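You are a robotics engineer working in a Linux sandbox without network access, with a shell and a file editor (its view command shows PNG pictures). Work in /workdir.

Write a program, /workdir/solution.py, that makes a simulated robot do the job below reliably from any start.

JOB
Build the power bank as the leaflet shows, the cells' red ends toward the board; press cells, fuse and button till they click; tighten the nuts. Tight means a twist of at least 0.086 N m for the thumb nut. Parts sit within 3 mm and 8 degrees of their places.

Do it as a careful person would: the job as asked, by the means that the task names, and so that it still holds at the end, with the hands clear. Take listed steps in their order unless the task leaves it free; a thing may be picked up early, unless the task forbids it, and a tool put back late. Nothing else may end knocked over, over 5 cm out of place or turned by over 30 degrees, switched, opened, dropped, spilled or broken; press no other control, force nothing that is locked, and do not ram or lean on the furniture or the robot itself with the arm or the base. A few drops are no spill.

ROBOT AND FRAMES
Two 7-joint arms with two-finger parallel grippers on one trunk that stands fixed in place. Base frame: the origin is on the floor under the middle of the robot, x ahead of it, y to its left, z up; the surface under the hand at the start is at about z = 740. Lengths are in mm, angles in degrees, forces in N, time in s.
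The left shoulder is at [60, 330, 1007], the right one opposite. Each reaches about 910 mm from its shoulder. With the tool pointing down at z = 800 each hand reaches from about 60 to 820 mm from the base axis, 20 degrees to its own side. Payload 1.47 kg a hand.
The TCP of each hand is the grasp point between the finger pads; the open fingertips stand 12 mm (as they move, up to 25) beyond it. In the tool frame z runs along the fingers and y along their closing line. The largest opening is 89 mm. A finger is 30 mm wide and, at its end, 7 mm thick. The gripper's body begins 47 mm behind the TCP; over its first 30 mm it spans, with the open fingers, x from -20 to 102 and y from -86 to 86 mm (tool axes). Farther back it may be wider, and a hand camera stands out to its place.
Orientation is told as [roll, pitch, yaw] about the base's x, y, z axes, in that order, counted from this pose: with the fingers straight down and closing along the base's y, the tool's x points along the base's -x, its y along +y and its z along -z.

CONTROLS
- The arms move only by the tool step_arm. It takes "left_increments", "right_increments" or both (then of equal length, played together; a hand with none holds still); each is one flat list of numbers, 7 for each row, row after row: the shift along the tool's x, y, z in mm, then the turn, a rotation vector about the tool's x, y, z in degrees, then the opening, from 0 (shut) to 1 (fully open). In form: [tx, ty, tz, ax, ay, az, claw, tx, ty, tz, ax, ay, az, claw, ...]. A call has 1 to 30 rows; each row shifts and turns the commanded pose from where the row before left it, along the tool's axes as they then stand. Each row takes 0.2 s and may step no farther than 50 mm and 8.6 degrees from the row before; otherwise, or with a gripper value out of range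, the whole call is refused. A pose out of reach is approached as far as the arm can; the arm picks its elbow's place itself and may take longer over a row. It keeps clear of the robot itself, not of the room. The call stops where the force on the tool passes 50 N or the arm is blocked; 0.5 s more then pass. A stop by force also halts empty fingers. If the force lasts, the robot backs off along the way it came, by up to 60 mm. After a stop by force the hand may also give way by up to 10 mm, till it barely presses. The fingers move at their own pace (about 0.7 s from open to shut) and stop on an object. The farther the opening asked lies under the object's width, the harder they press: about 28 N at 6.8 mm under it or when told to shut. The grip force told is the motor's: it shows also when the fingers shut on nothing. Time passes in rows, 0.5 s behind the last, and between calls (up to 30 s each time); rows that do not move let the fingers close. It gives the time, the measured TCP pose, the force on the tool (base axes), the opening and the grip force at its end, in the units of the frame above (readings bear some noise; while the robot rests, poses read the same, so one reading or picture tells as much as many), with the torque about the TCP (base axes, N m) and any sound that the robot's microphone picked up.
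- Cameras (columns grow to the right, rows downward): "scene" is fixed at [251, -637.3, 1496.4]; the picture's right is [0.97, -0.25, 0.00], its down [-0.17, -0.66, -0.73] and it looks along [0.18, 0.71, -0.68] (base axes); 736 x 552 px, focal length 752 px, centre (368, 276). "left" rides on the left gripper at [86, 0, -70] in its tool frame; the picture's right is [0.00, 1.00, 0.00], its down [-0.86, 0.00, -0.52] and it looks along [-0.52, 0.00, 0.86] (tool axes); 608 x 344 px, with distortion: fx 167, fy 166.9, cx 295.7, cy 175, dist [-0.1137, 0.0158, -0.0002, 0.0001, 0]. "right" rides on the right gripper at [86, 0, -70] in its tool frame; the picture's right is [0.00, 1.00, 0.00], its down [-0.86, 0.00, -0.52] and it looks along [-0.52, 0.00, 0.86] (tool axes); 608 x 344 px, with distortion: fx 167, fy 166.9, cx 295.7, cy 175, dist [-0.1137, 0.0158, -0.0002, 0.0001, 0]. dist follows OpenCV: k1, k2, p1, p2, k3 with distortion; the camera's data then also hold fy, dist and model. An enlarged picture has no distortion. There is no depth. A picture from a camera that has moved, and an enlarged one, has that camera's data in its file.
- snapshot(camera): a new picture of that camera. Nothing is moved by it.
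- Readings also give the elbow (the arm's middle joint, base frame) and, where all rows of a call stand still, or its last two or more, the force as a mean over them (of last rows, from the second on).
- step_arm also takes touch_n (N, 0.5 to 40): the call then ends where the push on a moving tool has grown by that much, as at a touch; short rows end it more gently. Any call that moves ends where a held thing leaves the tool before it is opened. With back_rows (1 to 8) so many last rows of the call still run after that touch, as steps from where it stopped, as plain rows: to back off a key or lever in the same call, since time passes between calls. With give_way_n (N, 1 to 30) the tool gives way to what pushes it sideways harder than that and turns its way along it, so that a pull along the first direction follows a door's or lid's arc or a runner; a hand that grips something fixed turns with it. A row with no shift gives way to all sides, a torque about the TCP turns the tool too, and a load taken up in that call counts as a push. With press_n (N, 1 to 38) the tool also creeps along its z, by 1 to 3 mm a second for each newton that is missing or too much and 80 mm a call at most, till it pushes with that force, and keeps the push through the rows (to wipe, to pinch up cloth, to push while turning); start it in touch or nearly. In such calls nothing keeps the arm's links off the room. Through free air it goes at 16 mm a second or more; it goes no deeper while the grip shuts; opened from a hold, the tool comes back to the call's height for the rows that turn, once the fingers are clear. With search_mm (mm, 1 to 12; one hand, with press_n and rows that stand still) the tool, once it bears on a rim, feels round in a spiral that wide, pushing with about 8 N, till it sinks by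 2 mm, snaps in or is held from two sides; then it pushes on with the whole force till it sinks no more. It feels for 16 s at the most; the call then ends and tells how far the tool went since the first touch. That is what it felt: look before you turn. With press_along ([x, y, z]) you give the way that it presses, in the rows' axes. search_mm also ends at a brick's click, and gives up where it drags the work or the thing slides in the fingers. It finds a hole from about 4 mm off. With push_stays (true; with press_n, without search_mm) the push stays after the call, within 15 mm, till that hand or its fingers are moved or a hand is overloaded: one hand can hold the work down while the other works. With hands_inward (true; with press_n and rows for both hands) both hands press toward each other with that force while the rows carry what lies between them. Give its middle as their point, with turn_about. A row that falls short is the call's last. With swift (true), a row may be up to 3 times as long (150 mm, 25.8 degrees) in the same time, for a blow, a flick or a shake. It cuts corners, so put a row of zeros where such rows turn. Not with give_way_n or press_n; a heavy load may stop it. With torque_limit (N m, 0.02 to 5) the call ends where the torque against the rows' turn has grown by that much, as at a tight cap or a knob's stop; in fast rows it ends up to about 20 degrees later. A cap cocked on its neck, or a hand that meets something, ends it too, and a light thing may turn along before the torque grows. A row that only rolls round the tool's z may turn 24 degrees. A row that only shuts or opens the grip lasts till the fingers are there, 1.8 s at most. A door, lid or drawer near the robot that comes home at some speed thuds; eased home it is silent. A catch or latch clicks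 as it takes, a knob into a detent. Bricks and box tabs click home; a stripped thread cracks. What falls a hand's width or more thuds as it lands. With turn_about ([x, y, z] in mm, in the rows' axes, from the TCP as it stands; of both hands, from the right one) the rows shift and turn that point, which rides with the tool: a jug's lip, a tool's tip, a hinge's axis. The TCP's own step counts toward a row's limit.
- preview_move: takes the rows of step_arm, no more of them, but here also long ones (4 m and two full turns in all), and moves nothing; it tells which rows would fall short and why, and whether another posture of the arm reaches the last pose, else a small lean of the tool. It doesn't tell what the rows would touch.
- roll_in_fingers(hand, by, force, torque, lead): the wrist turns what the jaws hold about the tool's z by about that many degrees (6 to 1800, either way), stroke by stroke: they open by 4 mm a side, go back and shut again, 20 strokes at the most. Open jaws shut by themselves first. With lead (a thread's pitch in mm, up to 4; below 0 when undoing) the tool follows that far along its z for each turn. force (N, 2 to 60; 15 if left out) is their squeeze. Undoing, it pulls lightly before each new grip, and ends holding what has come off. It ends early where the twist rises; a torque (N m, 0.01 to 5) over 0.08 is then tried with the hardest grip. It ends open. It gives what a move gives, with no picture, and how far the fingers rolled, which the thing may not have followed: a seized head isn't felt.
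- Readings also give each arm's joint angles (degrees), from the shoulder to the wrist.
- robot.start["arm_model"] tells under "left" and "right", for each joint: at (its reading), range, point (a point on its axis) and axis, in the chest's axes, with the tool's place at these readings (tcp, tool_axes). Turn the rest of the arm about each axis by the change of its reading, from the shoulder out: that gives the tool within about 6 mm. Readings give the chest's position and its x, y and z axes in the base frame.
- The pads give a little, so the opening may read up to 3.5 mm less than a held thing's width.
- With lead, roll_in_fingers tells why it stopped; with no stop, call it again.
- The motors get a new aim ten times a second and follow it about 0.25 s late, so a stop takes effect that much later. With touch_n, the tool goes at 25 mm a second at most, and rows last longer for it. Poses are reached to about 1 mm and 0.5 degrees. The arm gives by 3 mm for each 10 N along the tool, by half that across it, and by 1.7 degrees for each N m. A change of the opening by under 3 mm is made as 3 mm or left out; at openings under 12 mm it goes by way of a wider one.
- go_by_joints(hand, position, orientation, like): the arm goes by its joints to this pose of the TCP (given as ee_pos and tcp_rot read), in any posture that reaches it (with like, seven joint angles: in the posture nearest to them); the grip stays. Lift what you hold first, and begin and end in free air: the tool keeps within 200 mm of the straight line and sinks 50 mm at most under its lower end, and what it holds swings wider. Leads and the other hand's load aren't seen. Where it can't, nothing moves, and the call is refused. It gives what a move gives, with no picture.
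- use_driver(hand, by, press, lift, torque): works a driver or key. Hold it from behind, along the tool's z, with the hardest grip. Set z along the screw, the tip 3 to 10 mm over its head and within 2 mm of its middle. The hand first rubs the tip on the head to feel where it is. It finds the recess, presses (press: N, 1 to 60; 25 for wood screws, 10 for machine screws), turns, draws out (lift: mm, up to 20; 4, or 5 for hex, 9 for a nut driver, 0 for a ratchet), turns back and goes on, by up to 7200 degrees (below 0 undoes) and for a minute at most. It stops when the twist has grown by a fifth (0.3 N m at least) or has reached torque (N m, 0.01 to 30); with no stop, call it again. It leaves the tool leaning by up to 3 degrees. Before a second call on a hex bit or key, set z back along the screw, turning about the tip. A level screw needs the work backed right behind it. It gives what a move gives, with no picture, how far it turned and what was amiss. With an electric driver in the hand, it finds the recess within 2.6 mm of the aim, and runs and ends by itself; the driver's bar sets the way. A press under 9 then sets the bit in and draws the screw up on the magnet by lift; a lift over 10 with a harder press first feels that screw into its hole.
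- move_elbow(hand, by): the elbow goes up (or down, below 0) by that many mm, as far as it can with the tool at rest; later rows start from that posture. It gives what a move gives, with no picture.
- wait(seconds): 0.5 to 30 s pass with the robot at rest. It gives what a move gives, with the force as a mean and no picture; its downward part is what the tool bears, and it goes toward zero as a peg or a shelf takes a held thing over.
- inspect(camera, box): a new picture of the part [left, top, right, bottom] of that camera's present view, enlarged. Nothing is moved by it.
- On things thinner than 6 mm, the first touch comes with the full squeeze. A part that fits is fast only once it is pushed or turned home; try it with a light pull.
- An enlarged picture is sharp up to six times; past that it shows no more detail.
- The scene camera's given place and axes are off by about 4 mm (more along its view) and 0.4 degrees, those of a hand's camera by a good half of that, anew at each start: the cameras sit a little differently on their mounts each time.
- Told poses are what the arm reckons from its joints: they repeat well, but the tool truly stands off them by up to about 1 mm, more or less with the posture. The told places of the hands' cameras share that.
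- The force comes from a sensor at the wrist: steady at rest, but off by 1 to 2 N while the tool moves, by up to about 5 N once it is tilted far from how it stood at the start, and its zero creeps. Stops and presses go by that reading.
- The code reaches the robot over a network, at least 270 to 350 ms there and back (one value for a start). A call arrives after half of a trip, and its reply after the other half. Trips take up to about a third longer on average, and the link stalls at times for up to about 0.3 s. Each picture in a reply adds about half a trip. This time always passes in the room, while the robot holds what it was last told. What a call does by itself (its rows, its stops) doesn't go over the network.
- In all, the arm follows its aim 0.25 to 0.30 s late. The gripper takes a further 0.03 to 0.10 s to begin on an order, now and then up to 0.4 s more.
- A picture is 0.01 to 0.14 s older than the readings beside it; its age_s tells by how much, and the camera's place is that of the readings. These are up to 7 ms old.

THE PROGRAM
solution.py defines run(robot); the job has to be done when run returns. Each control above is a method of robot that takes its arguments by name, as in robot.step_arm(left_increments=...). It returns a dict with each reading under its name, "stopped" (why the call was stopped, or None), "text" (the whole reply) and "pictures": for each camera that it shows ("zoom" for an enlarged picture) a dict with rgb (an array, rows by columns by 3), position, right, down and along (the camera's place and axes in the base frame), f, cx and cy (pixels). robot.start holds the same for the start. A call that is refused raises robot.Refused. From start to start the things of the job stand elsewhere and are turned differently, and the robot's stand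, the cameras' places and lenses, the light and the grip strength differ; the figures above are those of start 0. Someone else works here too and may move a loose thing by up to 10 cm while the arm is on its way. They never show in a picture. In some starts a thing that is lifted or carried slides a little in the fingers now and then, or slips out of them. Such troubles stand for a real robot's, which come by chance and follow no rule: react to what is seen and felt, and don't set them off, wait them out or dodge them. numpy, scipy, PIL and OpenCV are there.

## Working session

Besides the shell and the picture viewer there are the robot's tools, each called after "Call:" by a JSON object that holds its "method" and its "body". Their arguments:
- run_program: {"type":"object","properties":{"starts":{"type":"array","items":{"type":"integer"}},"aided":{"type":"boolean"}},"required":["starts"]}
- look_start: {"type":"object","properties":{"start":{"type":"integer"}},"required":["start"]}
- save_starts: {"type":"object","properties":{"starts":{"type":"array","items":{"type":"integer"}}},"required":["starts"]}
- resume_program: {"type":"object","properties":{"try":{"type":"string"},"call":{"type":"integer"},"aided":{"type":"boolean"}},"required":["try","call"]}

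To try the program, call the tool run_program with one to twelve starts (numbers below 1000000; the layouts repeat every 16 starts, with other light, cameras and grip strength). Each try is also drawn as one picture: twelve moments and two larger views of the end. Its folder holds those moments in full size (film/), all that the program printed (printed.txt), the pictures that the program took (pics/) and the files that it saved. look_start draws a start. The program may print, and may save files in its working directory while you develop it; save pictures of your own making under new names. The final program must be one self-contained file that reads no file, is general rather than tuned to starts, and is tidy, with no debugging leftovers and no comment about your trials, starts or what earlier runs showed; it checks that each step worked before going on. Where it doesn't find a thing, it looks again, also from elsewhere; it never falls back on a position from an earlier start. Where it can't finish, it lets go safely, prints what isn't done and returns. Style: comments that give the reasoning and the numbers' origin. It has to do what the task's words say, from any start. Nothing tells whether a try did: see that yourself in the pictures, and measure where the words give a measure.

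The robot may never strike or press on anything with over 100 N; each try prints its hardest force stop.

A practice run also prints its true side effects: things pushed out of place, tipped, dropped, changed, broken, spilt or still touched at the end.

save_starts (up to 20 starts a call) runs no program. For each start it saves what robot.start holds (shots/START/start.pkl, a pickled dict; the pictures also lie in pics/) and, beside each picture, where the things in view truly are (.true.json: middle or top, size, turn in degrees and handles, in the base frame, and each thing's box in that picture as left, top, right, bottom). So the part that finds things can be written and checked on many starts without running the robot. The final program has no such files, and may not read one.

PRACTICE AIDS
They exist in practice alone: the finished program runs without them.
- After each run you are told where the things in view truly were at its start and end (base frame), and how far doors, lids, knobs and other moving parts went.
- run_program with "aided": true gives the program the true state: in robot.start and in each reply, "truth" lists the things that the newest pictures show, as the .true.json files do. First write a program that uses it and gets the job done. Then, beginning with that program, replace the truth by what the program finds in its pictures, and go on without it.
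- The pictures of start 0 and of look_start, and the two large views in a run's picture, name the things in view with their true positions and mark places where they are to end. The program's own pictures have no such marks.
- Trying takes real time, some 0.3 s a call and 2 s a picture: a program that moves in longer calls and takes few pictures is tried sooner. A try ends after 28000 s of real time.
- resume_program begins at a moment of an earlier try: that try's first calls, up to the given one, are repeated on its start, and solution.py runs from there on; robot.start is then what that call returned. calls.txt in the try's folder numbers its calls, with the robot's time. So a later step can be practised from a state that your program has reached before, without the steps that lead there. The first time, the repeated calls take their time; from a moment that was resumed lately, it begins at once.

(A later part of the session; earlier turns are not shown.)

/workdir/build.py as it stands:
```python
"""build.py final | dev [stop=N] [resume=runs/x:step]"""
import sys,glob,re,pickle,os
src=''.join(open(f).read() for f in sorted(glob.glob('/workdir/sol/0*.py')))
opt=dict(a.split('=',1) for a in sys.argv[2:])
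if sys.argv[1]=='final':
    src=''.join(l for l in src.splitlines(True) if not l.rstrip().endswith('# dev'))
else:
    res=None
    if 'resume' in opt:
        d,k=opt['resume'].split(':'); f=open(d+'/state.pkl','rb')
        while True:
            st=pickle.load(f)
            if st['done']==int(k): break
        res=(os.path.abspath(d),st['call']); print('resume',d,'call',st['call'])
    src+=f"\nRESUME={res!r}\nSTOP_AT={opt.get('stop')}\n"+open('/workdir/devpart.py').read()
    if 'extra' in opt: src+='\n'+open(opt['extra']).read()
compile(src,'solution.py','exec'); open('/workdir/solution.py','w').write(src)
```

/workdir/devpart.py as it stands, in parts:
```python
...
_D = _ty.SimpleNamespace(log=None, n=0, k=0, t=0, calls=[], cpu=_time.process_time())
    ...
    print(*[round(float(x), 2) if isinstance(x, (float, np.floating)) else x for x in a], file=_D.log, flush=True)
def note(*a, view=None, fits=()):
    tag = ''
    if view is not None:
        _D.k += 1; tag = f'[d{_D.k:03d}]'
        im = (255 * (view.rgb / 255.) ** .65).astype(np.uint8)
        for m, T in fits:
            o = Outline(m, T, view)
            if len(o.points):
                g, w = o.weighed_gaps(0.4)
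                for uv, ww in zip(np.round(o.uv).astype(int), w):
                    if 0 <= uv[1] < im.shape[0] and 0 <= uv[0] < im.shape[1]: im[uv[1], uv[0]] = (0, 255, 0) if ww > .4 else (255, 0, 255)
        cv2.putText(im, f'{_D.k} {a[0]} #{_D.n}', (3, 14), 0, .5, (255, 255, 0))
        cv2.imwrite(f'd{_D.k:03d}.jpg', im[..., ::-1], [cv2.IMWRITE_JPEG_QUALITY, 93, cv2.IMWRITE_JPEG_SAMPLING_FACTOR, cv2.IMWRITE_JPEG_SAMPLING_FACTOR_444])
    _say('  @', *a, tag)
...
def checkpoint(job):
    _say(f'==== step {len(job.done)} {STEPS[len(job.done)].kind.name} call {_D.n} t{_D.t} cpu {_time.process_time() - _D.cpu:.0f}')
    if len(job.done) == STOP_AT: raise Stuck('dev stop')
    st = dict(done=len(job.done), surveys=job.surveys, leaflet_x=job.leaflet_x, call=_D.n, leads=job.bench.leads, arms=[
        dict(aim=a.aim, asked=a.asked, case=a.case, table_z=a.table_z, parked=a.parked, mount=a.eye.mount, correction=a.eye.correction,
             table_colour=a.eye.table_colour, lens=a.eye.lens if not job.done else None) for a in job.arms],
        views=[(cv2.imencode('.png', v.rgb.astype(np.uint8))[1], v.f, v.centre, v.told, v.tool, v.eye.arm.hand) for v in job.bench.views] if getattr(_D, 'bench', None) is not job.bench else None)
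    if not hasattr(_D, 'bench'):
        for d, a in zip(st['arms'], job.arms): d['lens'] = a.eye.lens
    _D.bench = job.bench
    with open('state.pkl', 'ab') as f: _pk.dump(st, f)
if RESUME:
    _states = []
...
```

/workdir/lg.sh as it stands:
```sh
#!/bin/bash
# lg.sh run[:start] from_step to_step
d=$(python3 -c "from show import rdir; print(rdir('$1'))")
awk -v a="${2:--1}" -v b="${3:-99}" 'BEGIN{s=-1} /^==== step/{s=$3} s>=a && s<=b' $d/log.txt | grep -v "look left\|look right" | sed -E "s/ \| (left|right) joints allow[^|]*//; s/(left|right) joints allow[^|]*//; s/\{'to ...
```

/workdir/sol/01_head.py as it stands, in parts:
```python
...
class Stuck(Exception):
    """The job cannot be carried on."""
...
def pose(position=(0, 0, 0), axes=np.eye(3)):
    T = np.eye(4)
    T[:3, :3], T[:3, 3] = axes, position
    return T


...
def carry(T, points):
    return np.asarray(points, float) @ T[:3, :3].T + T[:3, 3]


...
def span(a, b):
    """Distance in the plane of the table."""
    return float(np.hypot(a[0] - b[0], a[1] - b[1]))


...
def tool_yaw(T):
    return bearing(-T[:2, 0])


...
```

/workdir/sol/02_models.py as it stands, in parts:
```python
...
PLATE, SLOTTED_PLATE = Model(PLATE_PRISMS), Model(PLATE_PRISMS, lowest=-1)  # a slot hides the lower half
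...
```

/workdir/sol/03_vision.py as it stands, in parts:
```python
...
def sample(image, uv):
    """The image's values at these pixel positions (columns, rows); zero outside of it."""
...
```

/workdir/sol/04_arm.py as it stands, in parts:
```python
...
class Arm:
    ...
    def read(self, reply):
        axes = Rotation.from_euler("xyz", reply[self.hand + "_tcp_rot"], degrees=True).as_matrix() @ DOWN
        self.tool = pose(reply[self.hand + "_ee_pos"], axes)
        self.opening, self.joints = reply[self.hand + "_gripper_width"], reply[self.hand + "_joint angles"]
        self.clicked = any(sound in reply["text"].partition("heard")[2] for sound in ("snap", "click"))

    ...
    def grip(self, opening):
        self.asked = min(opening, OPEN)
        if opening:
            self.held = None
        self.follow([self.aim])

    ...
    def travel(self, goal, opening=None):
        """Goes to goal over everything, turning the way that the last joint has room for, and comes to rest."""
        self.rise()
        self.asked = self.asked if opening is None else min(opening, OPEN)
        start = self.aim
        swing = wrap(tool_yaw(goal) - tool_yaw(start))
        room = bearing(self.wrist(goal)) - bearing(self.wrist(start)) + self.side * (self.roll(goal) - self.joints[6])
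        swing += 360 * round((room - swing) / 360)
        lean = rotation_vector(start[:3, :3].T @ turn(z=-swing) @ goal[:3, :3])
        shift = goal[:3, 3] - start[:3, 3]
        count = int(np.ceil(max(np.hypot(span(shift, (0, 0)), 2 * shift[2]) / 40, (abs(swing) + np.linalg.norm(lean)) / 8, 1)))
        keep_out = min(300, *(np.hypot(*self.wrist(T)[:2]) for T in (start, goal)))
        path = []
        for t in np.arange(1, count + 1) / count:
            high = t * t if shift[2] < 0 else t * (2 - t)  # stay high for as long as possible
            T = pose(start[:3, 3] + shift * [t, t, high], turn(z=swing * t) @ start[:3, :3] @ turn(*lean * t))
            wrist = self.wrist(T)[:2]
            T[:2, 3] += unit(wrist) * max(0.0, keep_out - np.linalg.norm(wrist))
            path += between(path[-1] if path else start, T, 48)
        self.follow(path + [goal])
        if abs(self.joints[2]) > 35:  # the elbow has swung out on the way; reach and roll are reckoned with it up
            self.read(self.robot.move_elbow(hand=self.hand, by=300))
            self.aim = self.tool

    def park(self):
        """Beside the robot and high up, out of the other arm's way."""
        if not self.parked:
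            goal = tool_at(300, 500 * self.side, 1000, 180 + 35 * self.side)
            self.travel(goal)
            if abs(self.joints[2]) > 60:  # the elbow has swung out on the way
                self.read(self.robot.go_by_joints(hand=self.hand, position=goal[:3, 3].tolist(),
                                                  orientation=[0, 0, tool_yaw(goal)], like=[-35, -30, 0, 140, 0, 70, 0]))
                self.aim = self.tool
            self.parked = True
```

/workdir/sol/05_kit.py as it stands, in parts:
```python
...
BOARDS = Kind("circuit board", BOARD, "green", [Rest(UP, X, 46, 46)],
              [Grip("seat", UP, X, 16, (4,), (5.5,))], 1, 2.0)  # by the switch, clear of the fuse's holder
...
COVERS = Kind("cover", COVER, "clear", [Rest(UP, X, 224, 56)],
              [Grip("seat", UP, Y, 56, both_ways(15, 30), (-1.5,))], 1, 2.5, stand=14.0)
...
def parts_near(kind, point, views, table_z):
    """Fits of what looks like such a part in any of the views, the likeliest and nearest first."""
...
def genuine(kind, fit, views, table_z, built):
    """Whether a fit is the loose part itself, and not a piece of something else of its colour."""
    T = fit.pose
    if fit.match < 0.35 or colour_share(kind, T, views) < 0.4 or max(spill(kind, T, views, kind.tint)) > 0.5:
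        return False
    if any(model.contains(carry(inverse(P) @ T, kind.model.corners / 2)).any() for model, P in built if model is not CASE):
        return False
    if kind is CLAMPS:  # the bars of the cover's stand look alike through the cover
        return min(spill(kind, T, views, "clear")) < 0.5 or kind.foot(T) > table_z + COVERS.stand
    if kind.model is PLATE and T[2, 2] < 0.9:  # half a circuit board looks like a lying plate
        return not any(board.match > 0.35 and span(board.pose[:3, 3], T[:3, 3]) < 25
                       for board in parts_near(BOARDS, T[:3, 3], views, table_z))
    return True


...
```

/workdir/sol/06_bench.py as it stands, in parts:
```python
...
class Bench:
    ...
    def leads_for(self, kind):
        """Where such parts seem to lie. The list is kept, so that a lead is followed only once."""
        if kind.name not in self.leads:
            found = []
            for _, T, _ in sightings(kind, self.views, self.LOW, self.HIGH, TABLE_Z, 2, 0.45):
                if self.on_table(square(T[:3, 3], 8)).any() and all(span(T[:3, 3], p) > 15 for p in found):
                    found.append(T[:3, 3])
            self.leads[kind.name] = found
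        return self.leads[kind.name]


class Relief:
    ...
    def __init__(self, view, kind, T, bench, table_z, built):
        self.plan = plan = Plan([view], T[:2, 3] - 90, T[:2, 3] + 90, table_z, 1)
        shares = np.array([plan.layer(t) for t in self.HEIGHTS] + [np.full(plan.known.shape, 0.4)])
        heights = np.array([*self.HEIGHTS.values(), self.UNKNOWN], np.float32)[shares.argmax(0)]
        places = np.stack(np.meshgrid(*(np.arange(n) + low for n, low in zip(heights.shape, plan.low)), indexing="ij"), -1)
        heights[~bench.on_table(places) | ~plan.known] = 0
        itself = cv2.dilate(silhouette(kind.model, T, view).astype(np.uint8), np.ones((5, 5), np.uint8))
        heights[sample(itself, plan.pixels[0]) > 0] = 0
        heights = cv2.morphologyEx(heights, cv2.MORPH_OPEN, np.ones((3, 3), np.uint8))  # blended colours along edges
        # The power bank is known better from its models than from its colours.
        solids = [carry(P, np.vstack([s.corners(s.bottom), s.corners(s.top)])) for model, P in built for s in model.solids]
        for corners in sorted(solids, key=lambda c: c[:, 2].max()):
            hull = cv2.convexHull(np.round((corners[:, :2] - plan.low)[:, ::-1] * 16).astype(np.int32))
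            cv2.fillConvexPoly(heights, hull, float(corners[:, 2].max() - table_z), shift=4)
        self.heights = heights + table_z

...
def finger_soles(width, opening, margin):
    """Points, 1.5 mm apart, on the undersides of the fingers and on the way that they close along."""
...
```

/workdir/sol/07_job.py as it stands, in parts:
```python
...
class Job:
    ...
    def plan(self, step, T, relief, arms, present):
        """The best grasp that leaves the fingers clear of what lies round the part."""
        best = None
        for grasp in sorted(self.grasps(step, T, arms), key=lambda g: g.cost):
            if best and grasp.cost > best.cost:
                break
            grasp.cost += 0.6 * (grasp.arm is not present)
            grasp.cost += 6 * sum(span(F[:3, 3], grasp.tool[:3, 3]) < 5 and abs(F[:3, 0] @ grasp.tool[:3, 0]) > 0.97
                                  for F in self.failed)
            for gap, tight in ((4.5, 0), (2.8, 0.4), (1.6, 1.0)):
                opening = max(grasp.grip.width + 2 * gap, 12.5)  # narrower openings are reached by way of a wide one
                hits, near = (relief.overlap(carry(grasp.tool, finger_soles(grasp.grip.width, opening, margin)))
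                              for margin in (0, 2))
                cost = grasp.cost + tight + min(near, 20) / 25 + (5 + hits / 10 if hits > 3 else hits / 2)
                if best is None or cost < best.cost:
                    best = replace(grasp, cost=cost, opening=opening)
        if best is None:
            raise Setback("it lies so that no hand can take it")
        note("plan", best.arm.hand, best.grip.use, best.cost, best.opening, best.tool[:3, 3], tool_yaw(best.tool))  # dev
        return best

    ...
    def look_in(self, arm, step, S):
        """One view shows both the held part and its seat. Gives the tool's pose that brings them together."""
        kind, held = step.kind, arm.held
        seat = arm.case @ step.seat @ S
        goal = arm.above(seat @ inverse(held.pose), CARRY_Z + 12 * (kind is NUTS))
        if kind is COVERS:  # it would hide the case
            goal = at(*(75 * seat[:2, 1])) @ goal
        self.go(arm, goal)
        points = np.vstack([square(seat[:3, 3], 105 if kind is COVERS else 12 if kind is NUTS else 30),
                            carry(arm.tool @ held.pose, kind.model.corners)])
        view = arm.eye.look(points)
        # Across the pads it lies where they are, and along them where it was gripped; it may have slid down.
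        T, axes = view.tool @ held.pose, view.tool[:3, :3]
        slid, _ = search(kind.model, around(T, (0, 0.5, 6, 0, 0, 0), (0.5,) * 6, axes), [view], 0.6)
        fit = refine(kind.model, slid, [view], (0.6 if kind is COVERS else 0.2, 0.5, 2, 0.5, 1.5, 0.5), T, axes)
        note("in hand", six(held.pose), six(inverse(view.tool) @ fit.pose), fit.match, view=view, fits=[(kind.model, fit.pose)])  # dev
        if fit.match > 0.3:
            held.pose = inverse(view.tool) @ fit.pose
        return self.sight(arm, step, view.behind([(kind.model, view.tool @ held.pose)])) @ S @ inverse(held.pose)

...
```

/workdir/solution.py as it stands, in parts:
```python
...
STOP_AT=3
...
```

```bash
cd /workdir && python3 - <<'EOF'
s=open('sol/04_arm.py').read()
s=s.replace("if abs(self.joints[2]) > 35:  #","if abs(self.joints[2]) > 60:  #")
open('sol/04_arm.py','w').write(s)
s=open('sol/05_kit.py').read()
s=s.replace('''    if kind.model is PLATE and T[2, 2] < 0.9:  # half a circuit board looks like a lying plate
        return not any(board.match > 0.35 and span(board.pose[:3, 3], T[:3, 3]) < 25
                       for board in parts_near(BOARDS, T[:3, 3], views, table_z))
''','''    if kind.model is PLATE and fit.match < 0.65:  # a piece of the circuit board looks like a plate
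        board = next(parts_near(BOARDS, T[:3, 3], views, table_z), None)
        return board is None or board.match < 0.35 or span(board.pose[:3, 3], T[:3, 3]) > 30
''')
open('sol/05_kit.py','w').write(s)
s=open('sol/06_bench.py').read()
s=s.replace('''            self.leads[kind.name] = found
''','''            if kind.model is PLATE:  # they share their colour with the circuit board
                found.sort(key=lambda p: any(span(p, board) < 38 for board in self.leads_for(BOARDS)[:1]))
            self.leads[kind.name] = found
''')
s=s.replace('''        heights = cv2.morphologyEx(heights, cv2.MORPH_OPEN, np.ones((3, 3), np.uint8))  # blended colours along edges
''','''        heights = cv2.morphologyEx(heights, cv2.MORPH_OPEN, np.ones((3, 3), np.uint8))  # blended colours along edges
        broad = cv2.morphologyEx(heights, cv2.MORPH_OPEN, np.ones((9, 9), np.uint8))
        heights[(heights == self.UNKNOWN) & (broad < self.UNKNOWN)] = 12  # screw heads and highlights
''')
open('sol/06_bench.py','w').write(s)
s=open('sol/07_job.py').read()
s=s.replace("(0.6 if kind is COVERS else 0.2, 0.5, 2, 0.5, 1.5, 0.5), T, axes)","(0.6 if kind is COVERS else 0.2, 0.3, 2, 0.03, 0.1, 0.03), T, axes)")
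s=s.replace('''        note("plan", best.arm.hand, best.grip.use, best.cost, best.opening, best.tool[:3, 3], tool_yaw(best.tool))  # dev
''','''        note("plan", best.arm.hand, best.grip.use, best.cost, best.opening, best.tool[:3, 3], tool_yaw(best.tool), relief=(relief, best))  # dev
''')
open('sol/07_job.py','w').write(s)
s=open('devpart.py').read()
s=s.replace("def note(*a, view=None, fits=()):\n    tag = ''\n","""def note(*a, view=None, fits=(), relief=None):
    tag = ''
    if relief is not None and relief[1].cost > 1.5:
        R, g = relief; _D.k += 1; tag = f'[d{_D.k:03d}]'
        a_ = (255 * (sample(R.plan.views[0].rgb, R.plan.pixels[0]) / 255.) ** .65).astype(np.uint8)
        b_ = cv2.applyColorMap(np.clip((R.heights - R.plan.z) * 6, 0, 255).astype(np.uint8), cv2.COLORMAP_VIRIDIS)[..., ::-1].copy()
        for p in carry(g.tool, finger_soles(g.grip.width, g.opening, 0)):
            r, c = np.round(p[:2] - R.plan.low).astype(int)
            if 0 <= r < len(b_) and 0 <= c < len(b_):
                if R.heights[r, c] > max(p[2], R.plan.z + 1): b_[r, c] = (255, 0, 0)
                elif p[2] < R.plan.z + 25 and p[2] < g.tool[2, 3] - 18: b_[r, c] = (255, 255, 255)
        im = cv2.resize(np.hstack([a_[::-1, ::-1], b_[::-1, ::-1]]), (608, 304), interpolation=cv2.INTER_NEAREST)
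        cv2.putText(im, f'{_D.k} {a[0]} #{_D.n}', (3, 14), 0, .5, (255, 255, 0)); cv2.imwrite(f'd{_D.k:03d}.jpg', im[..., ::-1])
""")
open('devpart.py','w').write(s)
EOF
python3 build.py dev stop=10 resume=runs/018_start0:3
```

```text
Traceback (most recent call last):
  File "/workdir/build.py", line 12, in <module>
    st=pickle.load(f)
EOFError: Ran out of input
```

Call:
{"method": "resume_program", "body": {"try": "runs/018_start0", "call": 129}}

```text
start 0: the program crashed; ended at 303 s after 0 calls; force stops 0; side effects: none; picture: runs/019_start0/film.png
truly, at the start (base frame, mm): contact plate middle [278.0, 135.0, 755.0], turned -90.0 degrees; contact plate middle [278.0, 95.0, 755.0], turned -90.0 degrees; contact plate middle [278.0, 55.0, 755.0], turned -90.0 degrees; cell clamp middle [468.0, 178.0, 744.0], turned 154.0 degrees; cell clamp middle [498.0, -167.0, 744.0], turned 146.0 degrees; circuit board middle [386.0, -135.0, 750.0], turned -142.0 degrees; clear cover middle [523.0, 55.0, 756.0], turned -90.0 degrees; blue cell middle [610.0, 182.0, 749.0], turned -16.0 degrees; blue cell middle [385.0, 272.0, 754.0], turned 108.0 degrees; blue cell middle [224.0, 212.0, 749.0], turned 52.0 degrees; blue cell middle [308.0, 184.0, 749.0], turned -11.0 degrees; orange fuse middle [493.0, -107.0, 743.0], turned -41.0 degrees; red button cap middle [345.0, 64.0, 747.0], turned 132.0 degrees; thumb nut middle [320.0, -108.0, 745.0], turned 75.0 degrees; thumb nut middle [264.0, -138.0, 745.0], turned -120.0 degrees; thumb nut middle [262.0, -61.0, 745.0], turned -178.0 degrees
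truly, at the end (base frame, mm): contact plate middle [408.0, 80.0, 762.0], turned -89.0 degrees; contact plate middle [408.0, 150.0, 762.0], turned -90.0 degrees; contact plate middle [408.0, 10.0, 762.0], turned -90.0 degrees; cell clamp middle [468.0, 178.0, 744.0], turned 154.0 degrees; cell clamp middle [498.0, -167.0, 744.0], turned 146.0 degrees; circuit board middle [386.0, -135.0, 750.0], turned -142.0 degrees; clear cover middle [523.0, 55.0, 756.0], turned -90.0 degrees; blue cell middle [610.0, 182.0, 749.0], turned -16.0 degrees; blue cell middle [385.0, 272.0, 754.0], turned 108.0 degrees; blue cell middle [224.0, 212.0, 749.0], turned 52.0 degrees; blue cell middle [308.0, 184.0, 749.0], turned -11.0 degrees; orange fuse middle [493.0, -107.0, 743.0], turned -41.0 degrees; red button cap middle [345.0, 64.0, 747.0], turned 132.0 degrees; thumb nut middle [320.0, -108.0, 745.0], turned 75.0 degrees; thumb nut middle [264.0, -138.0, 745.0], turned -120.0 degrees; thumb nut middle [262.0, -61.0, 745.0], turned -178.0 degrees
Traceback (most recent call last):
  File "solution.py", line 1683, in run
    job = Job(robot)
  File "solution.py", line 1193, in __init__
    self.arms = [Arm(robot, "right"), Arm(robot, "left")]
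                 ~~~^^^^^^^^^^^^^^^^
  File "solution.py", line 686, in __init__
    self.eye, self.held, self.case = Eye(self), None, None
                                     ~~~^^^^^^
  File "solution.py", line 652, in __init__
    self.arm, self.lens = arm, arm.robot.start["pictures"][arm.hand]
                               ~~~~~~~~~~~~~~~~~~~~~~~~~~~^^^^^^^^^^
KeyError: 'right'
```

```bash
cd /workdir && python3 - <<'EOF'
s=open('devpart.py').read()
l="    if len(job.done) == STOP_AT: raise Stuck('dev stop')\n"
s=s.replace(l,'').replace("    with open('state.pkl', 'ab') as f: _pk.dump(st, f)\n","    with open('state.pkl', 'ab') as f: _pk.dump(st, f)\n"+l)
open('devpart.py','w').write(s)
EOF
python3 build.py dev stop=10
```

```text
(no output)
```

Call:
{"method": "run_program", "body": {"starts": [0,3,7]}}

```text
start 0: the program ran to its end; ended at 515 s after 259 calls; force stops 0; side effects: none; picture: runs/020_start0/film.png
truly, at the start (base frame, mm): contact plate middle [278.0, 135.0, 755.0], turned -90.0 degrees; contact plate middle [278.0, 95.0, 755.0], turned -90.0 degrees; contact plate middle [278.0, 55.0, 755.0], turned -90.0 degrees; cell clamp middle [468.0, 178.0, 744.0], turned 154.0 degrees; cell clamp middle [498.0, -167.0, 744.0], turned 146.0 degrees; circuit board middle [386.0, -135.0, 750.0], turned -142.0 degrees; clear cover middle [523.0, 55.0, 756.0], turned -90.0 degrees; blue cell middle [610.0, 182.0, 749.0], turned -16.0 degrees; blue cell middle [385.0, 272.0, 754.0], turned 108.0 degrees; blue cell middle [224.0, 212.0, 749.0], turned 52.0 degrees; blue cell middle [308.0, 184.0, 749.0], turned -11.0 degrees; orange fuse middle [493.0, -107.0, 743.0], turned -41.0 degrees; red button cap middle [345.0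, 64.0, 747.0], turned 132.0 degrees; thumb nut middle [320.0, -108.0, 745.0], turned 75.0 degrees; thumb nut middle [264.0, -138.0, 745.0], turned -120.0 degrees; thumb nut middle [262.0, -61.0, 745.0], turned -178.0 degrees
truly, at the end (base frame, mm): contact plate middle [408.0, 80.0, 762.0], turned -90.0 degrees; contact plate middle [408.0, 149.0, 762.0], turned -90.0 degrees; contact plate middle [408.0, 10.0, 762.0], turned -90.0 degrees; cell clamp middle [468.0, 178.0, 744.0], turned 154.0 degrees; cell clamp middle [498.0, -167.0, 744.0], turned 146.0 degrees; circuit board middle [386.0, -135.0, 750.0], turned -142.0 degrees; clear cover middle [523.0, 55.0, 756.0], turned -90.0 degrees; blue cell middle [397.0, 45.0, 759.0], turned -91.0 degrees; blue cell middle [398.0, 45.0, 778.0], turned -90.0 degrees; blue cell middle [224.0, 212.0, 749.0], turned 52.0 degrees; blue cell middle [419.0, 44.0, 759.0], turned -90.0 degrees; orange fuse middle [493.0, -107.0, 743.0], turned -41.0 degrees; red button cap middle [345.0, 64.0, 747.0], turned 132.0 degrees; thumb nut middle [320.0, -108.0, 745.0], turned 75.0 degrees; thumb nut middle [264.0, -138.0, 745.0], turned -120.0 degrees; thumb nut middle [262.0, -61.0, 745.0], turned -178.0 degrees
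contact plate: it slipped out of the fingers
contact plate: it is no longer where it was
cell: the left arm fell short
cell: it did not click
cell: the right arm fell short
cell: it did not click
cell: it lies so that no hand can take it
cell: it lies so that no hand can take it
cell: it lies so that no hand can take it
cell: it lies so that no hand can take it
Stopped: the cell could not be fitted. Not done: cell, cell, cell, cell, cell clamp, cell clamp, circuit board, fuse, button cap, cover, thumb nut, thumb nut, thumb nut, thumb nut.

start 3: the program ran to its end; ended at 844 s after 443 calls; force stops 0; side effects: pb cell1 is still touched; picture: runs/020_start3/film.png
truly, at the start (base frame, mm): contact plate middle [278.0, 35.0, 755.0], turned -90.0 degrees; contact plate middle [278.0, -5.0, 755.0], turned -90.0 degrees; contact plate middle [278.0, -45.0, 755.0], turned -90.0 degrees; cell clamp middle [224.0, 167.0, 744.0], turned -142.0 degrees; cell clamp middle [591.0, -187.0, 744.0], turned 66.0 degrees; circuit board middle [336.0, -274.0, 750.0], turned -107.0 degrees; clear cover middle [523.0, -45.0, 756.0], turned -90.0 degrees; blue cell middle [242.0, 84.0, 749.0], turned 176.0 degrees; blue cell middle [258.0, 154.0, 749.0], turned -110.0 degrees; blue cell middle [545.0, 131.0, 749.0], turned -69.0 degrees; blue cell middle [597.0, -97.0, 749.0], turned 39.0 degrees; orange fuse middle [329.0, -58.0, 743.0], turned -177.0 degrees; red button cap middle [329.0, -173.0, 746.0], turned -107.0 degrees; thumb nut middle [481.0, -47.0, 745.0], turned -143.0 degrees; thumb nut middle [290.0, -197.0, 745.0], turned 12.0 degrees; thumb nut middle [217.0, 14.0, 745.0], turned -157.0 degrees
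truly, at the end (base frame, mm): contact plate middle [408.0, 49.0, 762.0], turned -90.0 degrees; contact plate middle [409.0, -91.0, 762.0], turned -90.0 degrees; contact plate middle [408.0, -20.0, 762.0], turned -90.0 degrees; cell clamp middle [224.0, 167.0, 744.0], turned -142.0 degrees; cell clamp middle [591.0, -187.0, 744.0], turned 66.0 degrees; circuit board middle [336.0, -274.0, 750.0], turned -107.0 degrees; clear cover middle [523.0, -45.0, 756.0], turned -90.0 degrees; blue cell middle [398.0, -56.0, 759.0], turned -90.0 degrees; blue cell middle [299.0, -501.0, 974.0], turned 145.0 degrees; blue cell middle [409.0, -54.0, 773.0], turned -90.0 degrees; blue cell middle [420.0, -55.0, 759.0], turned -90.0 degrees; orange fuse middle [341.0, -7.0, 743.0], turned -177.0 degrees; red button cap middle [329.0, -173.0, 746.0], turned -107.0 degrees; thumb nut middle [481.0, -47.0, 745.0], turned -143.0 degrees; thumb nut middle [290.0, -197.0, 745.0], turned 12.0 degrees; thumb nut middle [217.0, 14.0, 745.0], turned -157.0 degrees
cell: the right arm fell short
cell: it did not click
cell: the left arm fell short
cell: it did not click
cell: it would not go into its seat
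cell: it would not go into its seat
cell: it would not go into its seat
cell: it would not go into its seat
Stopped: the cell could not be fitted. Not done: cell, cell, cell, cell, cell clamp, cell clamp, circuit board, fuse, button cap, cover, thumb nut, thumb nut, thumb nut, thumb nut.

start 7: the program ran to its end; ended at 780 s after 443 calls; force stops 0; side effects: pb cell1 is still touched; picture: runs/020_start7/film.png
truly, at the start (base frame, mm): contact plate middle [428.0, 85.0, 755.0], turned -90.0 degrees; contact plate middle [428.0, 45.0, 755.0], turned -90.0 degrees; contact plate middle [428.0, 5.0, 755.0], turned -90.0 degrees; cell clamp middle [391.0, 218.0, 744.0], turned 28.0 degrees; cell clamp middle [499.0, -91.0, 744.0], turned -163.0 degrees; circuit board middle [468.0, -217.0, 750.0], turned -65.0 degrees; clear cover middle [673.0, 5.0, 756.0], turned -90.0 degrees; blue cell middle [394.0, 145.0, 749.0], turned -58.0 degrees; blue cell middle [710.0, 165.0, 749.0], turned 127.0 degrees; blue cell middle [482.0, 103.0, 749.0], turned -97.0 degrees; blue cell middle [615.0, -48.0, 749.0], turned 101.0 degrees; orange fuse middle [411.0, -209.0, 743.0], turned -6.0 degrees; red button cap middle [364.0, 57.0, 746.0], turned 10.0 degrees; thumb nut middle [529.0, -236.0, 745.0], turned 119.0 degrees; thumb nut middle [397.0, -66.0, 745.0], turned -114.0 degrees; thumb nut middle [390.0, -132.0, 745.0], turned -65.0 degrees
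truly, at the end (base frame, mm): contact plate middle [559.0, 30.0, 762.0], turned -90.0 degrees; contact plate middle [558.0, 99.0, 762.0], turned -90.0 degrees; contact plate middle [559.0, -40.0, 762.0], turned -90.0 degrees; cell clamp middle [391.0, 218.0, 744.0], turned 28.0 degrees; cell clamp middle [499.0, -91.0, 744.0], turned -163.0 degrees; circuit board middle [468.0, -217.0, 750.0], turned -65.0 degrees; clear cover middle [673.0, 5.0, 756.0], turned -90.0 degrees; blue cell middle [394.0, 145.0, 749.0], turned -58.0 degrees; blue cell middle [302.0, 500.0, 978.0], turned -145.0 degrees; blue cell middle [547.0, -5.0, 759.0], turned -90.0 degrees; blue cell middle [546.0, -6.0, 778.0], turned -89.0 degrees; orange fuse middle [411.0, -209.0, 743.0], turned -6.0 degrees; red button cap middle [364.0, 57.0, 746.0], turned 10.0 degrees; thumb nut middle [529.0, -236.0, 745.0], turned 119.0 degrees; thumb nut middle [397.0, -66.0, 745.0], turned -114.0 degrees; thumb nut middle [390.0, -132.0, 745.0], turned -65.0 degrees
cell: the fingers met something on the way down
cell: the left arm fell short
cell: it did not click
cell: it would not go into its seat
cell: it would not go into its seat
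cell: it would not go into its seat
cell: it would not go into its seat
cell: it would not go into its seat
Stopped: the cell could not be fitted. Not done: cell, cell, cell, cell, cell clamp, cell clamp, circuit board, fuse, button cap, cover, thumb nut, thumb nut, thumb nut, thumb nut.
```

```bash
cd /workdir; W=330 ./lg.sh 20:0 4 5 | head -90
```

```text
(no output)
```

```bash
cd /workdir && for s in 0 3 7; do stat -c '%y %n' runs/020_start$s/{solution.py,d001.jpg,log.txt,film.png}; grep "====" runs/020_start$s/log.txt; done; W=330 ./lg.sh 20:0 3 3 | head -120
```

```text
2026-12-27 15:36:37.304460081 +0000 runs/020_start0/solution.py
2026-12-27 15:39:36.577712453 +0000 runs/020_start0/d001.jpg
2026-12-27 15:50:33.721706065 +0000 runs/020_start0/log.txt
1970-01-01 00:00:00.000000000 +0000 runs/020_start0/film.png
==== step 0 contact plate call 34 t87.3 cpu 27
==== step 1 contact plate call 52 t127.3 cpu 38
==== step 2 contact plate call 81 t184.6 cpu 48
==== step 3 cell call 105 t228.8 cpu 57
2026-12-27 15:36:36.217233165 +0000 runs/020_start3/solution.py
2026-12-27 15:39:40.849712412 +0000 runs/020_start3/d001.jpg
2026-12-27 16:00:11.633700447 +0000 runs/020_start3/log.txt
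1970-01-01 00:00:00.000000000 +0000 runs/020_start3/film.png
==== step 0 contact plate call 35 t90.6 cpu 27
==== step 1 contact plate call 53 t133.4 cpu 38
==== step 2 contact plate call 71 t168.2 cpu 45
==== step 3 cell call 89 t199.9 cpu 50
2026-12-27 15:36:34.970300038 +0000 runs/020_start7/solution.py
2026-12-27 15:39:33.443179066 +0000 runs/020_start7/d001.jpg
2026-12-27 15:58:24.857701485 +0000 runs/020_start7/log.txt
1970-01-01 00:00:00.000000000 +0000 runs/020_start7/film.png
==== step 0 contact plate call 34 t90.7 cpu 27
==== step 1 contact plate call 52 t132.6 cpu 38
==== step 2 contact plate call 70 t165.9 cpu 44
==== step 3 cell call 88 t197.5 cpu 49
==== step 3 cell call 105 t228.8 cpu 57
#106 t236.0 r 20  [300.5 -499.9 1000.7] [-0.3 0.2 145.0] F [0.1 -0.3 0.3] w 88.4 J3 -45 J7 39 
#107 t239.6 l 13  [526.0 204.5 854.5] [0.1 -0.3 165.1] F [0.2 -0.1 0.3] w 88.4 J3 -3 J7 -0 
#109 t241.7 l 4  [608.1 181.6 854.2] [0.1 0.0 165.2] F [0.3 -0.1 0.1] w 88.4 J3 -2 J7 -1 
  @ spot cell [611.01 182.51 750.05  -0.01  -0.1  -15.99] 0.75 [d028]
  @ spot cell [611.01 182.51 750.05  -0.01  -0.1  -15.99] 0.75 [d029]
  @ plan left shift 4.03 27.3 [593.66 187.48 772.46] 164.01 [d030]
#111 t246.7 l 3  [592.6 187.9 824.5] [-0.2 0.1 164.0] F [0.1 -0.2 0.3] w 27.2 J3 -2 J7 -2 
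  @ measure [611.07 182.58 750.07  -0.04  -0.26 -16.  ] 0.71 [d031]
  @ last word [611.09 182.61 750.09  -0.04  -0.28 -16.  ] 
  @ plan left shift 4.03 27.3 [593.68 187.6  772.44] 164.0 [d032]
#113 t249.2 l 1  [594.1 187.5 820.2] [-0.2 0.0 164.0] F [0.0 -0.1 0.1] w 27.2 J3 -2 J7 -2 
#114 t252.7 l 13 T3 [593.9 187.5 772.1] [-0.2 0.5 164.0] F [0.2 0.0 0.3] w 27.2 J3 -2 J7 -2 
#115 t253.9 l 1  [593.8 187.6 772.2] [-0.2 0.5 164.0] F [0.2 0.2 0.3] w 18.4 J3 -2 J7 -2 
#116 t255.4 l 3  [593.8 188.2 831.8] [-0.2 0.5 163.9] F [0.4 0.2 -0.1] w 18.4 J3 -2 J7 -2 
  @ set down [ 570.   -100.    749.75    0.     -0.     23.95] 
#117 t258.1 l 9  [552.9 -108.0 831.7] [0.1 0.0 -156.0] F [0.1 -0.5 -0.4] w 18.4 J3 -5 J7 63 
#118 t262.9 l 18 T3 [554.5 -107.3 771.9] [0.3 0.4 -155.9] F [0.3 -0.3 0.6] w 18.4 J3 -5 J7 63 | stopped in row 18 (left hand): TOUCH
#119 t264.1 l 1  [554.5 -107.2 771.8] [0.3 0.3 -155.9] F [0.2 -0.1 0.2] w 27.2 J3 -5 J7 63 
#120 t265.5 l 3  [553.5 -106.7 823.6] [0.3 0.3 -155.9] F [0.0 0.1 0.1] w 27.2 J3 -5 J7 64 
#121 t268.4 l 10  [509.1 -39.3 855.7] [0.0 0.0 134.8] F [0.1 -0.3 0.2] w 88.7 J3 8 J7 -3 
#123 t270.5 l 4  [570.1 -100.2 854.7] [0.1 -0.3 134.9] F [0.1 -0.3 0.1] w 88.7 J3 7 J7 -2 
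  @ spot cell [ 572.02 -103.02  749.7    -0.01    0.03   24.15] 0.79 [d033]
  @ spot cell [ 572.02 -103.02  749.7    -0.01    0.03   24.15] 0.79 [d034]
  @ plan left seat 0.4 27.3 [ 572.03 -103.01  772.14] -155.85 
#125 t276.2 l 10  [572.7 -103.7 824.9] [0.2 0.1 -155.8] F [0.1 -0.3 0.1] w 27.5 J3 -5 J7 62 
  @ measure [ 571.96 -103.1   750.2     0.05   -0.24   24.11] 0.68 [d035]
  @ last word [ 571.95 -103.1   750.22    0.05   -0.24   24.11] 
  @ plan left seat 0.4 27.3 [ 571.86 -103.14  772.66] -155.89 
#127 t278.8 l 1  [571.4 -103.5 820.8] [0.1 0.1 -155.9] F [0.2 -0.1 0.1] w 27.5 J3 -5 J7 62 
#128 t282.2 l 13 T3 [571.6 -102.8 772.5] [-0.3 0.4 -155.8] F [0.2 -0.1 0.3] w 27.5 J3 -5 J7 62 
#129 t283.4 l 1  [571.7 -102.9 772.8] [-0.3 0.4 -155.9] F [0.3 -0.1 0.4] w 18.4 J3 -5 J7 62 
#130 t284.9 l 3  [571.0 -102.7 831.9] [-0.4 0.4 -155.9] F [0.2 -0.2 -0.4] w 18.4 J3 -5 J7 63 
#131 t288.9 l 16  [398.6 44.2 831.7] [0.1 0.3 90.4] F [0.4 -0.3 -0.3] w 18.4 J3 15 J7 -48 
  @ in hand [ -0.01   0.    22.58 180.    -0.     0.24] [  0.86   0.48  22.36 180.    -0.03   0.41] 0.78 [d036]
  @ sight [408.46  55.34 740.14  -0.05  -0.     0.42] 0.76 [0.03 0.07 0.1 ] [d037]
#133 t290.9 l 1  [397.6 45.8 828.0] [0.1 0.3 90.4] F [0.4 -0.3 -0.1] w 18.4 J3 15 J7 -48 
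#134 t294.7 l 15 T3 [398.5 45.0 802.8] [0.1 0.3 90.4] F [0.4 -0.2 0.9] w 18.4 J3 15 J7 -46 
  @ lowered -0.09 [  0.63  -0.59 -20.74] 
#135 t295.9 l 1  [398.6 45.1 803.2] [0.1 0.3 90.4] F [0.6 -0.1 1.0] w 24.1 J3 15 J7 -46 
#136 t297.0 l 1  [397.7 45.8 816.5] [0.0 0.3 90.4] F [0.1 -0.3 0.1] w 24.1 J3 15 J7 -47 
#137 t298.4 l 1  [397.8 45.6 816.7] [0.0 0.3 90.4] F [0.3 -0.3 0.1] w 0.0 J3 15 J7 -47 
#138 t299.4 l 1  [397.7 44.3 814.4] [0.0 0.3 90.4] F [0.3 -0.1 0.2] w 0.0 J3 15 J7 -47 
#139 t302.6 l 10 T3 [397.8 44.0 793.0] [-0.1 -0.2 90.4] F [0.3 -0.2 0.5] w 0.0 J3 14 J7 -45 | stopped in row 10 (left hand): TOUCH
#140 t303.8 l 2 {'press_n': 14} [399.1 43.2 792.8] [-0.2 0.1 90.4] F [-5.2 4.1 19.0] w 0.0 J3 14 J7 -45 | heard: snap
#141 t305.0 l 2  [397.7 44.4 816.3] [-0.2 0.1 90.4] F [0.3 0.0 -0.2] w 0.0 J3 15 J7 -46 
  @ SETBACK the left arm fell short 
#142 t306.1 l 1  [397.5 44.5 824.5] [-0.2 0.1 90.3] F [0.4 0.0 0.2] w 0.0 J3 16 J7 -47 
#143 t308.3 l 7  [336.4 104.9 855.0] [0.0 -0.2 134.8] F [0.3 -0.3 0.2] w 88.7 J3 16 J7 -10 
#145 t310.5 l 4  [398.5 43.9 855.2] [0.0 -0.3 135.3] F [0.2 0.0 0.2] w 88.7 J3 17 J7 -3 
#147 t315.6 l 12  [400.1 200.2 1039.9] [-0.1 0.2 90.0] F [0.4 0.0 0.1] w 88.7 J3 1 J7 -70 
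#148 t319.8 r 17  [400.3 -200.0 1041.0] [0.3 0.0 -90.0] F [-0.2 -0.3 0.3] w 88.4 J3 -52 J7 -36 
#157 t329.9 l 17  [300.1 499.9 1000.5] [-0.2 0.1 -144.9] F [0.4 -0.4 0.2] w 88.7 J3 -9 J7 6 
#158 t333.6 r 14  [262.8 110.0 855.9] [-0.2 -0.1 -120.1] F [-0.3 -0.2 0.2] w 88.4 J3 -51 J7 -8 
#160 t335.7 r 4  [351.7 92.9 855.4] [0.0 -0.1 -120.0] F [-0.5 -1.0 0.4] w 88.4 J3 -48 J7 -20 
  @ spot cell [307.73 183.93 748.82  -0.    -0.04 -11.3 ] 0.78 [d038]
  @ spot cell [307.73 183.93 748.82  -0.    -0.04 -11.3 ] 0.78 [d039]
  @ plan right seat 1.06 27.3 [319.48 181.58 771.27] -11.3 
#162 t342.4 r 15  [319.6 181.6 825.4] [0.1 -0.2 -11.2] F [0.0 -0.4 0.5] w 27.2 J3 -24 J7 -116 
  @ measure [307.7  183.89 749.03   0.02   0.16 -11.47] 0.74 [d040]
  @ last word [307.64 183.89 749.07   0.02   0.17 -11.51] 
  @ plan right seat 1.06 27.3 [319.47 181.48 771.48] -11.51 
#164 t345.1 r 1  [319.5 181.7 821.5] [0.2 0.3 -11.8] F [-0.1 0.0 0.5] w 27.2 J3 -23 J7 -116 
#165 t348.7 r 14 T3 [319.4 181.8 771.5] [0.0 -0.1 -11.7] F [-0.1 -0.6 0.3] w 27.2 J3 -21 J7 -116 
#166 t349.9 r 1  [319.4 181.7 771.5] [0.0 -0.1 -11.7] F [0.0 -0.6 0.4] w 18.4 J3 -21 J7 -116 
#167 t351.6 r 4  [319.9 181.3 831.4] [0.0 -0.1 -11.7] F [0.1 -0.2 -0.5] w 18.4 J3 -24 J7 -115 
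#168 t354.6 r 11  [396.3 32.5 831.6] [-0.1 -0.3 -89.6] F [0.0 -0.5 0.0] w 18.4 J3 -44 J7 -58 
  @ in hand [  11.99   -0.     22.41   -0.   -179.73   -0.  ] [  11.94   -0.03   22.44    0.04 -179.64    0.  ] 0.76 [d041]
  @ sight [406.96  54.03 739.51  -0.05   0.    -0.08] 0.73 [0.03 0.09 0.1 ] [d042]
#170 t356.8 r 1  [396.1 31.8 827.3] [-0.1 -0.3 -90.1] F [-0.1 -0.1 0.0] w 18.4 J3 -44 J7 -58 
#171 t360.6 r 15 T3 [396.2 31.9 802.1] [-0.1 -0.3 -90.1] F [-0.2 -0.3 0.4] w 18.4 J3 -41 J7 -60 
  @ lowered -0.15 [  0.22   0.34 -20.51] 
#172 t361.8 r 1  [396.3 31.9 802.3] [-0.1 -0.3 -90.1] F [0.0 -0.4 0.7] w 24.5 J3 -41 J7 -60 
#173 t362.9 r 1  [395.9 31.8 815.8] [-0.1 -0.3 -90.1] F [-0.2 -0.2 0.1] w 24.1 J3 -42 J7 -58 
#174 t364.5 r 1  [396.1 31.9 815.8] [-0.1 -0.3 -90.1] F [-0.1 -0.1 0.0] w 0.0 J3 -42 J7 -58 
#175 t365.5 r 1  [396.4 43.6 813.8] [-0.1 -0.3 -90.1] F [0.0 -0.2 0.2] w 0.0 J3 -41 J7 -58 
#176 t368.5 r 10 T3 [395.5 43.4 793.4] [0.4 0.0 -90.0] F [-0.3 -0.2 0.8] w 0.0 J3 -40 J7 -60 | stopped in row 10 (right hand): TOUCH
#177 t369.8 r 2 {'press_n': 14} [395.8 43.8 793.3] [0.1 0.2 -90.0] F [-4.4 -4.9 15.3] w 0.0 J3 -40 J7 -60 
#178 t371.0 r 2 {'press_n': 22} [395.9 43.9 793.2] [0.0 0.3 -90.0] F [-6.2 -5.9 21.5] w 0.0 J3 -40 J7 -61 
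#179 t372.2 r 2 {'press_n': 30} [395.9 44.1 793.2] [-0.2 0.4 -90.0] F [-9.0 -8.4 29.9] w 0.0 J3 -40 J7 -61 
#180 t373.5 r 2 {'press_n': 36} [396.0 44.3 793.1] [-0.3 0.4 -90.0] F [-11.3 -10.7 36.4] w 0.0 J3 -40 J7 -61 
  @ SETBACK it did not click 
#181 t374.7 r 2  [395.2 42.8 807.4] [0.0 -0.2 -89.9] F [0.1 0.1 0.4] w 0.0 J3 -41 J7 -59 
  @ SETBACK the right arm fell short 
#182 t375.8 r 1  [394.6 43.2 824.7] [0.1 0.0 -90.0] F [0.1 -0.5 0.1] w 0.0 J3 -42 J7 -57 
#183 t378.1 r 7  [335.2 -17.2 854.6] [0.1 0.3 -135.0] F [0.2 0.3 0.8] w 88.7 J3 -58 J7 5 
#185 t380.1 r 4  [416.2 -56.4 855.0] [0.0 0.3 -135.0] F [0.0 -0.2 0.2] w 88.7 J3 -62 J7 -18 
#186 t381.3 r move_elbow {'by': 300} [415.9 -56.2 855.0] [0.1 0.3 -134.9] F [0.0 -0.2 0.4] w 88.7 J3 -62 J7 -18 right hand out of reach approached as far as the arm can: row 1
#188 t386.5 r 12  [590.4 -200.2 1038.9] [-0.3 0.0 -90.1] F [0.3 -0.5 0.3] w 88.7 J3 -59 J7 -89 
#189 t390.7 l 17  [589.5 199.3 1038.7] [0.1 -0.4 89.8] F [-0.2 -0.1 0.0] w 88.7 J3 5 J7 -75 
#198 t401.6 l 17  [300.0 499.8 999.2] [0.1 0.1 -144.8] F [0.3 0.0 0.1] w 88.7 J3 -10 J7 6 
#199 t405.2 r 14  [334.2 -15.2 855.3] [0.0 -0.1 -135.2] F [-0.1 -0.1 0.4] w 88.7 J3 -46 J7 4 
#201 t407.3 r 4  [294.0 67.3 855.3] [-0.1 -0.1 -135.2] F [0.2 -0.3 0.6] w 88.7 J3 -44 J7 7 
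#203 t411.4 r 7  [384.4 185.8 854.2] [0.0 -0.2 -89.9] F [0.2 -0.1 0.4] w 88.7 J3 -30 J7 -44 
#205 t413.5 r 4  [299.0 216.6 855.2] [0.1 -0.1 -89.9] F [0.4 0.0 0.5] w 88.7 J3 -28 J7 -35 
  @ spot cell [383.88 271.78 754.04   0.08  -0.06 107.83] 0.54 [d043]
  @ spot cell [383.88 271.78 754.04   0.08  -0.06 107.83] 0.54 [d044]
  @ plan right seat 0.95 27.3 [383.89 271.74 776.48] 107.83 
#207 t422.2 r 22  [384.2 271.2 824.3] [0.2 0.0 107.8] F [0.0 -0.3 0.1] w 27.5 J3 -50 J7 115 
  @ measure [384.25 271.82 753.95   0.01  -0.01 107.48] 0.49 [d045]
  @ last word [384.29 271.74 754.     0.01  -0.01 107.51] 
  @ plan right seat 0.96 27.3 [384.29 271.74 776.44] 107.51 
#209 t425.0 r 1  [384.1 272.6 820.4] [0.2 0.0 107.4] F [0.1 -0.2 0.4] w 27.5 J3 -50 J7 116 
#210 t428.2 r 12 T3 [384.8 271.7 776.9] [0.2 0.0 107.4] F [0.0 -0.3 0.5] w 27.5 J3 -47 J7 115 
#211 t429.4 r 1  [384.4 271.8 776.7] [0.2 -0.1 107.4] F [0.2 0.0 0.4] w 18.4 J3 -47 J7 115 
#212 t431.0 r 3  [384.6 270.4 831.1] [0.1 -0.1 107.5] F [0.2 -0.2 0.4] w 18.4 J3 -48 J7 116 
#213 t436.3 r 22  [396.4 43.7 831.8] [0.2 0.1 -90.1] F [-0.1 -0.3 0.1] w 18.4 J3 -35 J7 -53 
  @ in hand [   0.06    0.     22.7    -0.   -179.92   -0.  ] [   0.29   -0.03   22.21    0.02 -179.81    0.  ] 0.69 [d046]
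  @ sight [407.44  55.19 739.53  -0.05   0.01  -0.06] 0.62 [0.03 0.1  0.1 ] [d047]
#215 t438.3 r 1  [396.8 44.3 827.5] [0.1 -0.5 -89.7] F [-0.3 0.3 0.2] w 18.4 J3 -35 J7 -54 
#216 t442.2 r 15 T3 [396.1 43.8 802.3] [0.1 0.0 -90.2] F [0.1 -0.1 0.2] w 18.4 J3 -33 J7 -55 
  @ lowered 0.02 [ -0.56  -0.26 -20.99] 
#217 t443.4 r 1  [396.1 43.8 802.4] [0.1 0.0 -90.2] F [0.2 0.1 0.7] w 24.1 J3 -33 J7 -55 
#218 t444.4 r 1  [396.5 43.9 815.9] [0.2 0.0 -90.2] F [0.1 0.0 0.4] w 24.1 J3 -34 J7 -54 
#219 t445.9 r 1  [396.2 43.9 816.2] [0.1 0.0 -90.2] F [0.1 0.0 0.2] w 0.0 J3 -34 J7 -54 
#220 t446.9 r 1  [396.3 43.9 813.9] [0.1 0.0 -90.2] F [0.2 -0.2 0.7] w 0.0 J3 -33 J7 -54 
#221 t448.3 r 10 T3 [396.7 45.4 810.4] [0.2 0.0 -90.2] F [0.0 -0.6 1.5] w 0.0 J3 -33 J7 -54 | stopped in row 3 (right hand): TOUCH
  @ SETBACK it did not click 
#222 t449.3 r 1  [395.9 45.0 824.6] [0.2 0.0 -90.2] F [0.2 -0.1 0.2] w 0.0 J3 -34 J7 -53 
#223 t451.6 r 7  [336.0 -16.7 855.8] [-0.2 -0.1 -134.7] F [-0.2 0.0 0.6] w 88.7 J3 -42 J7 3 
```

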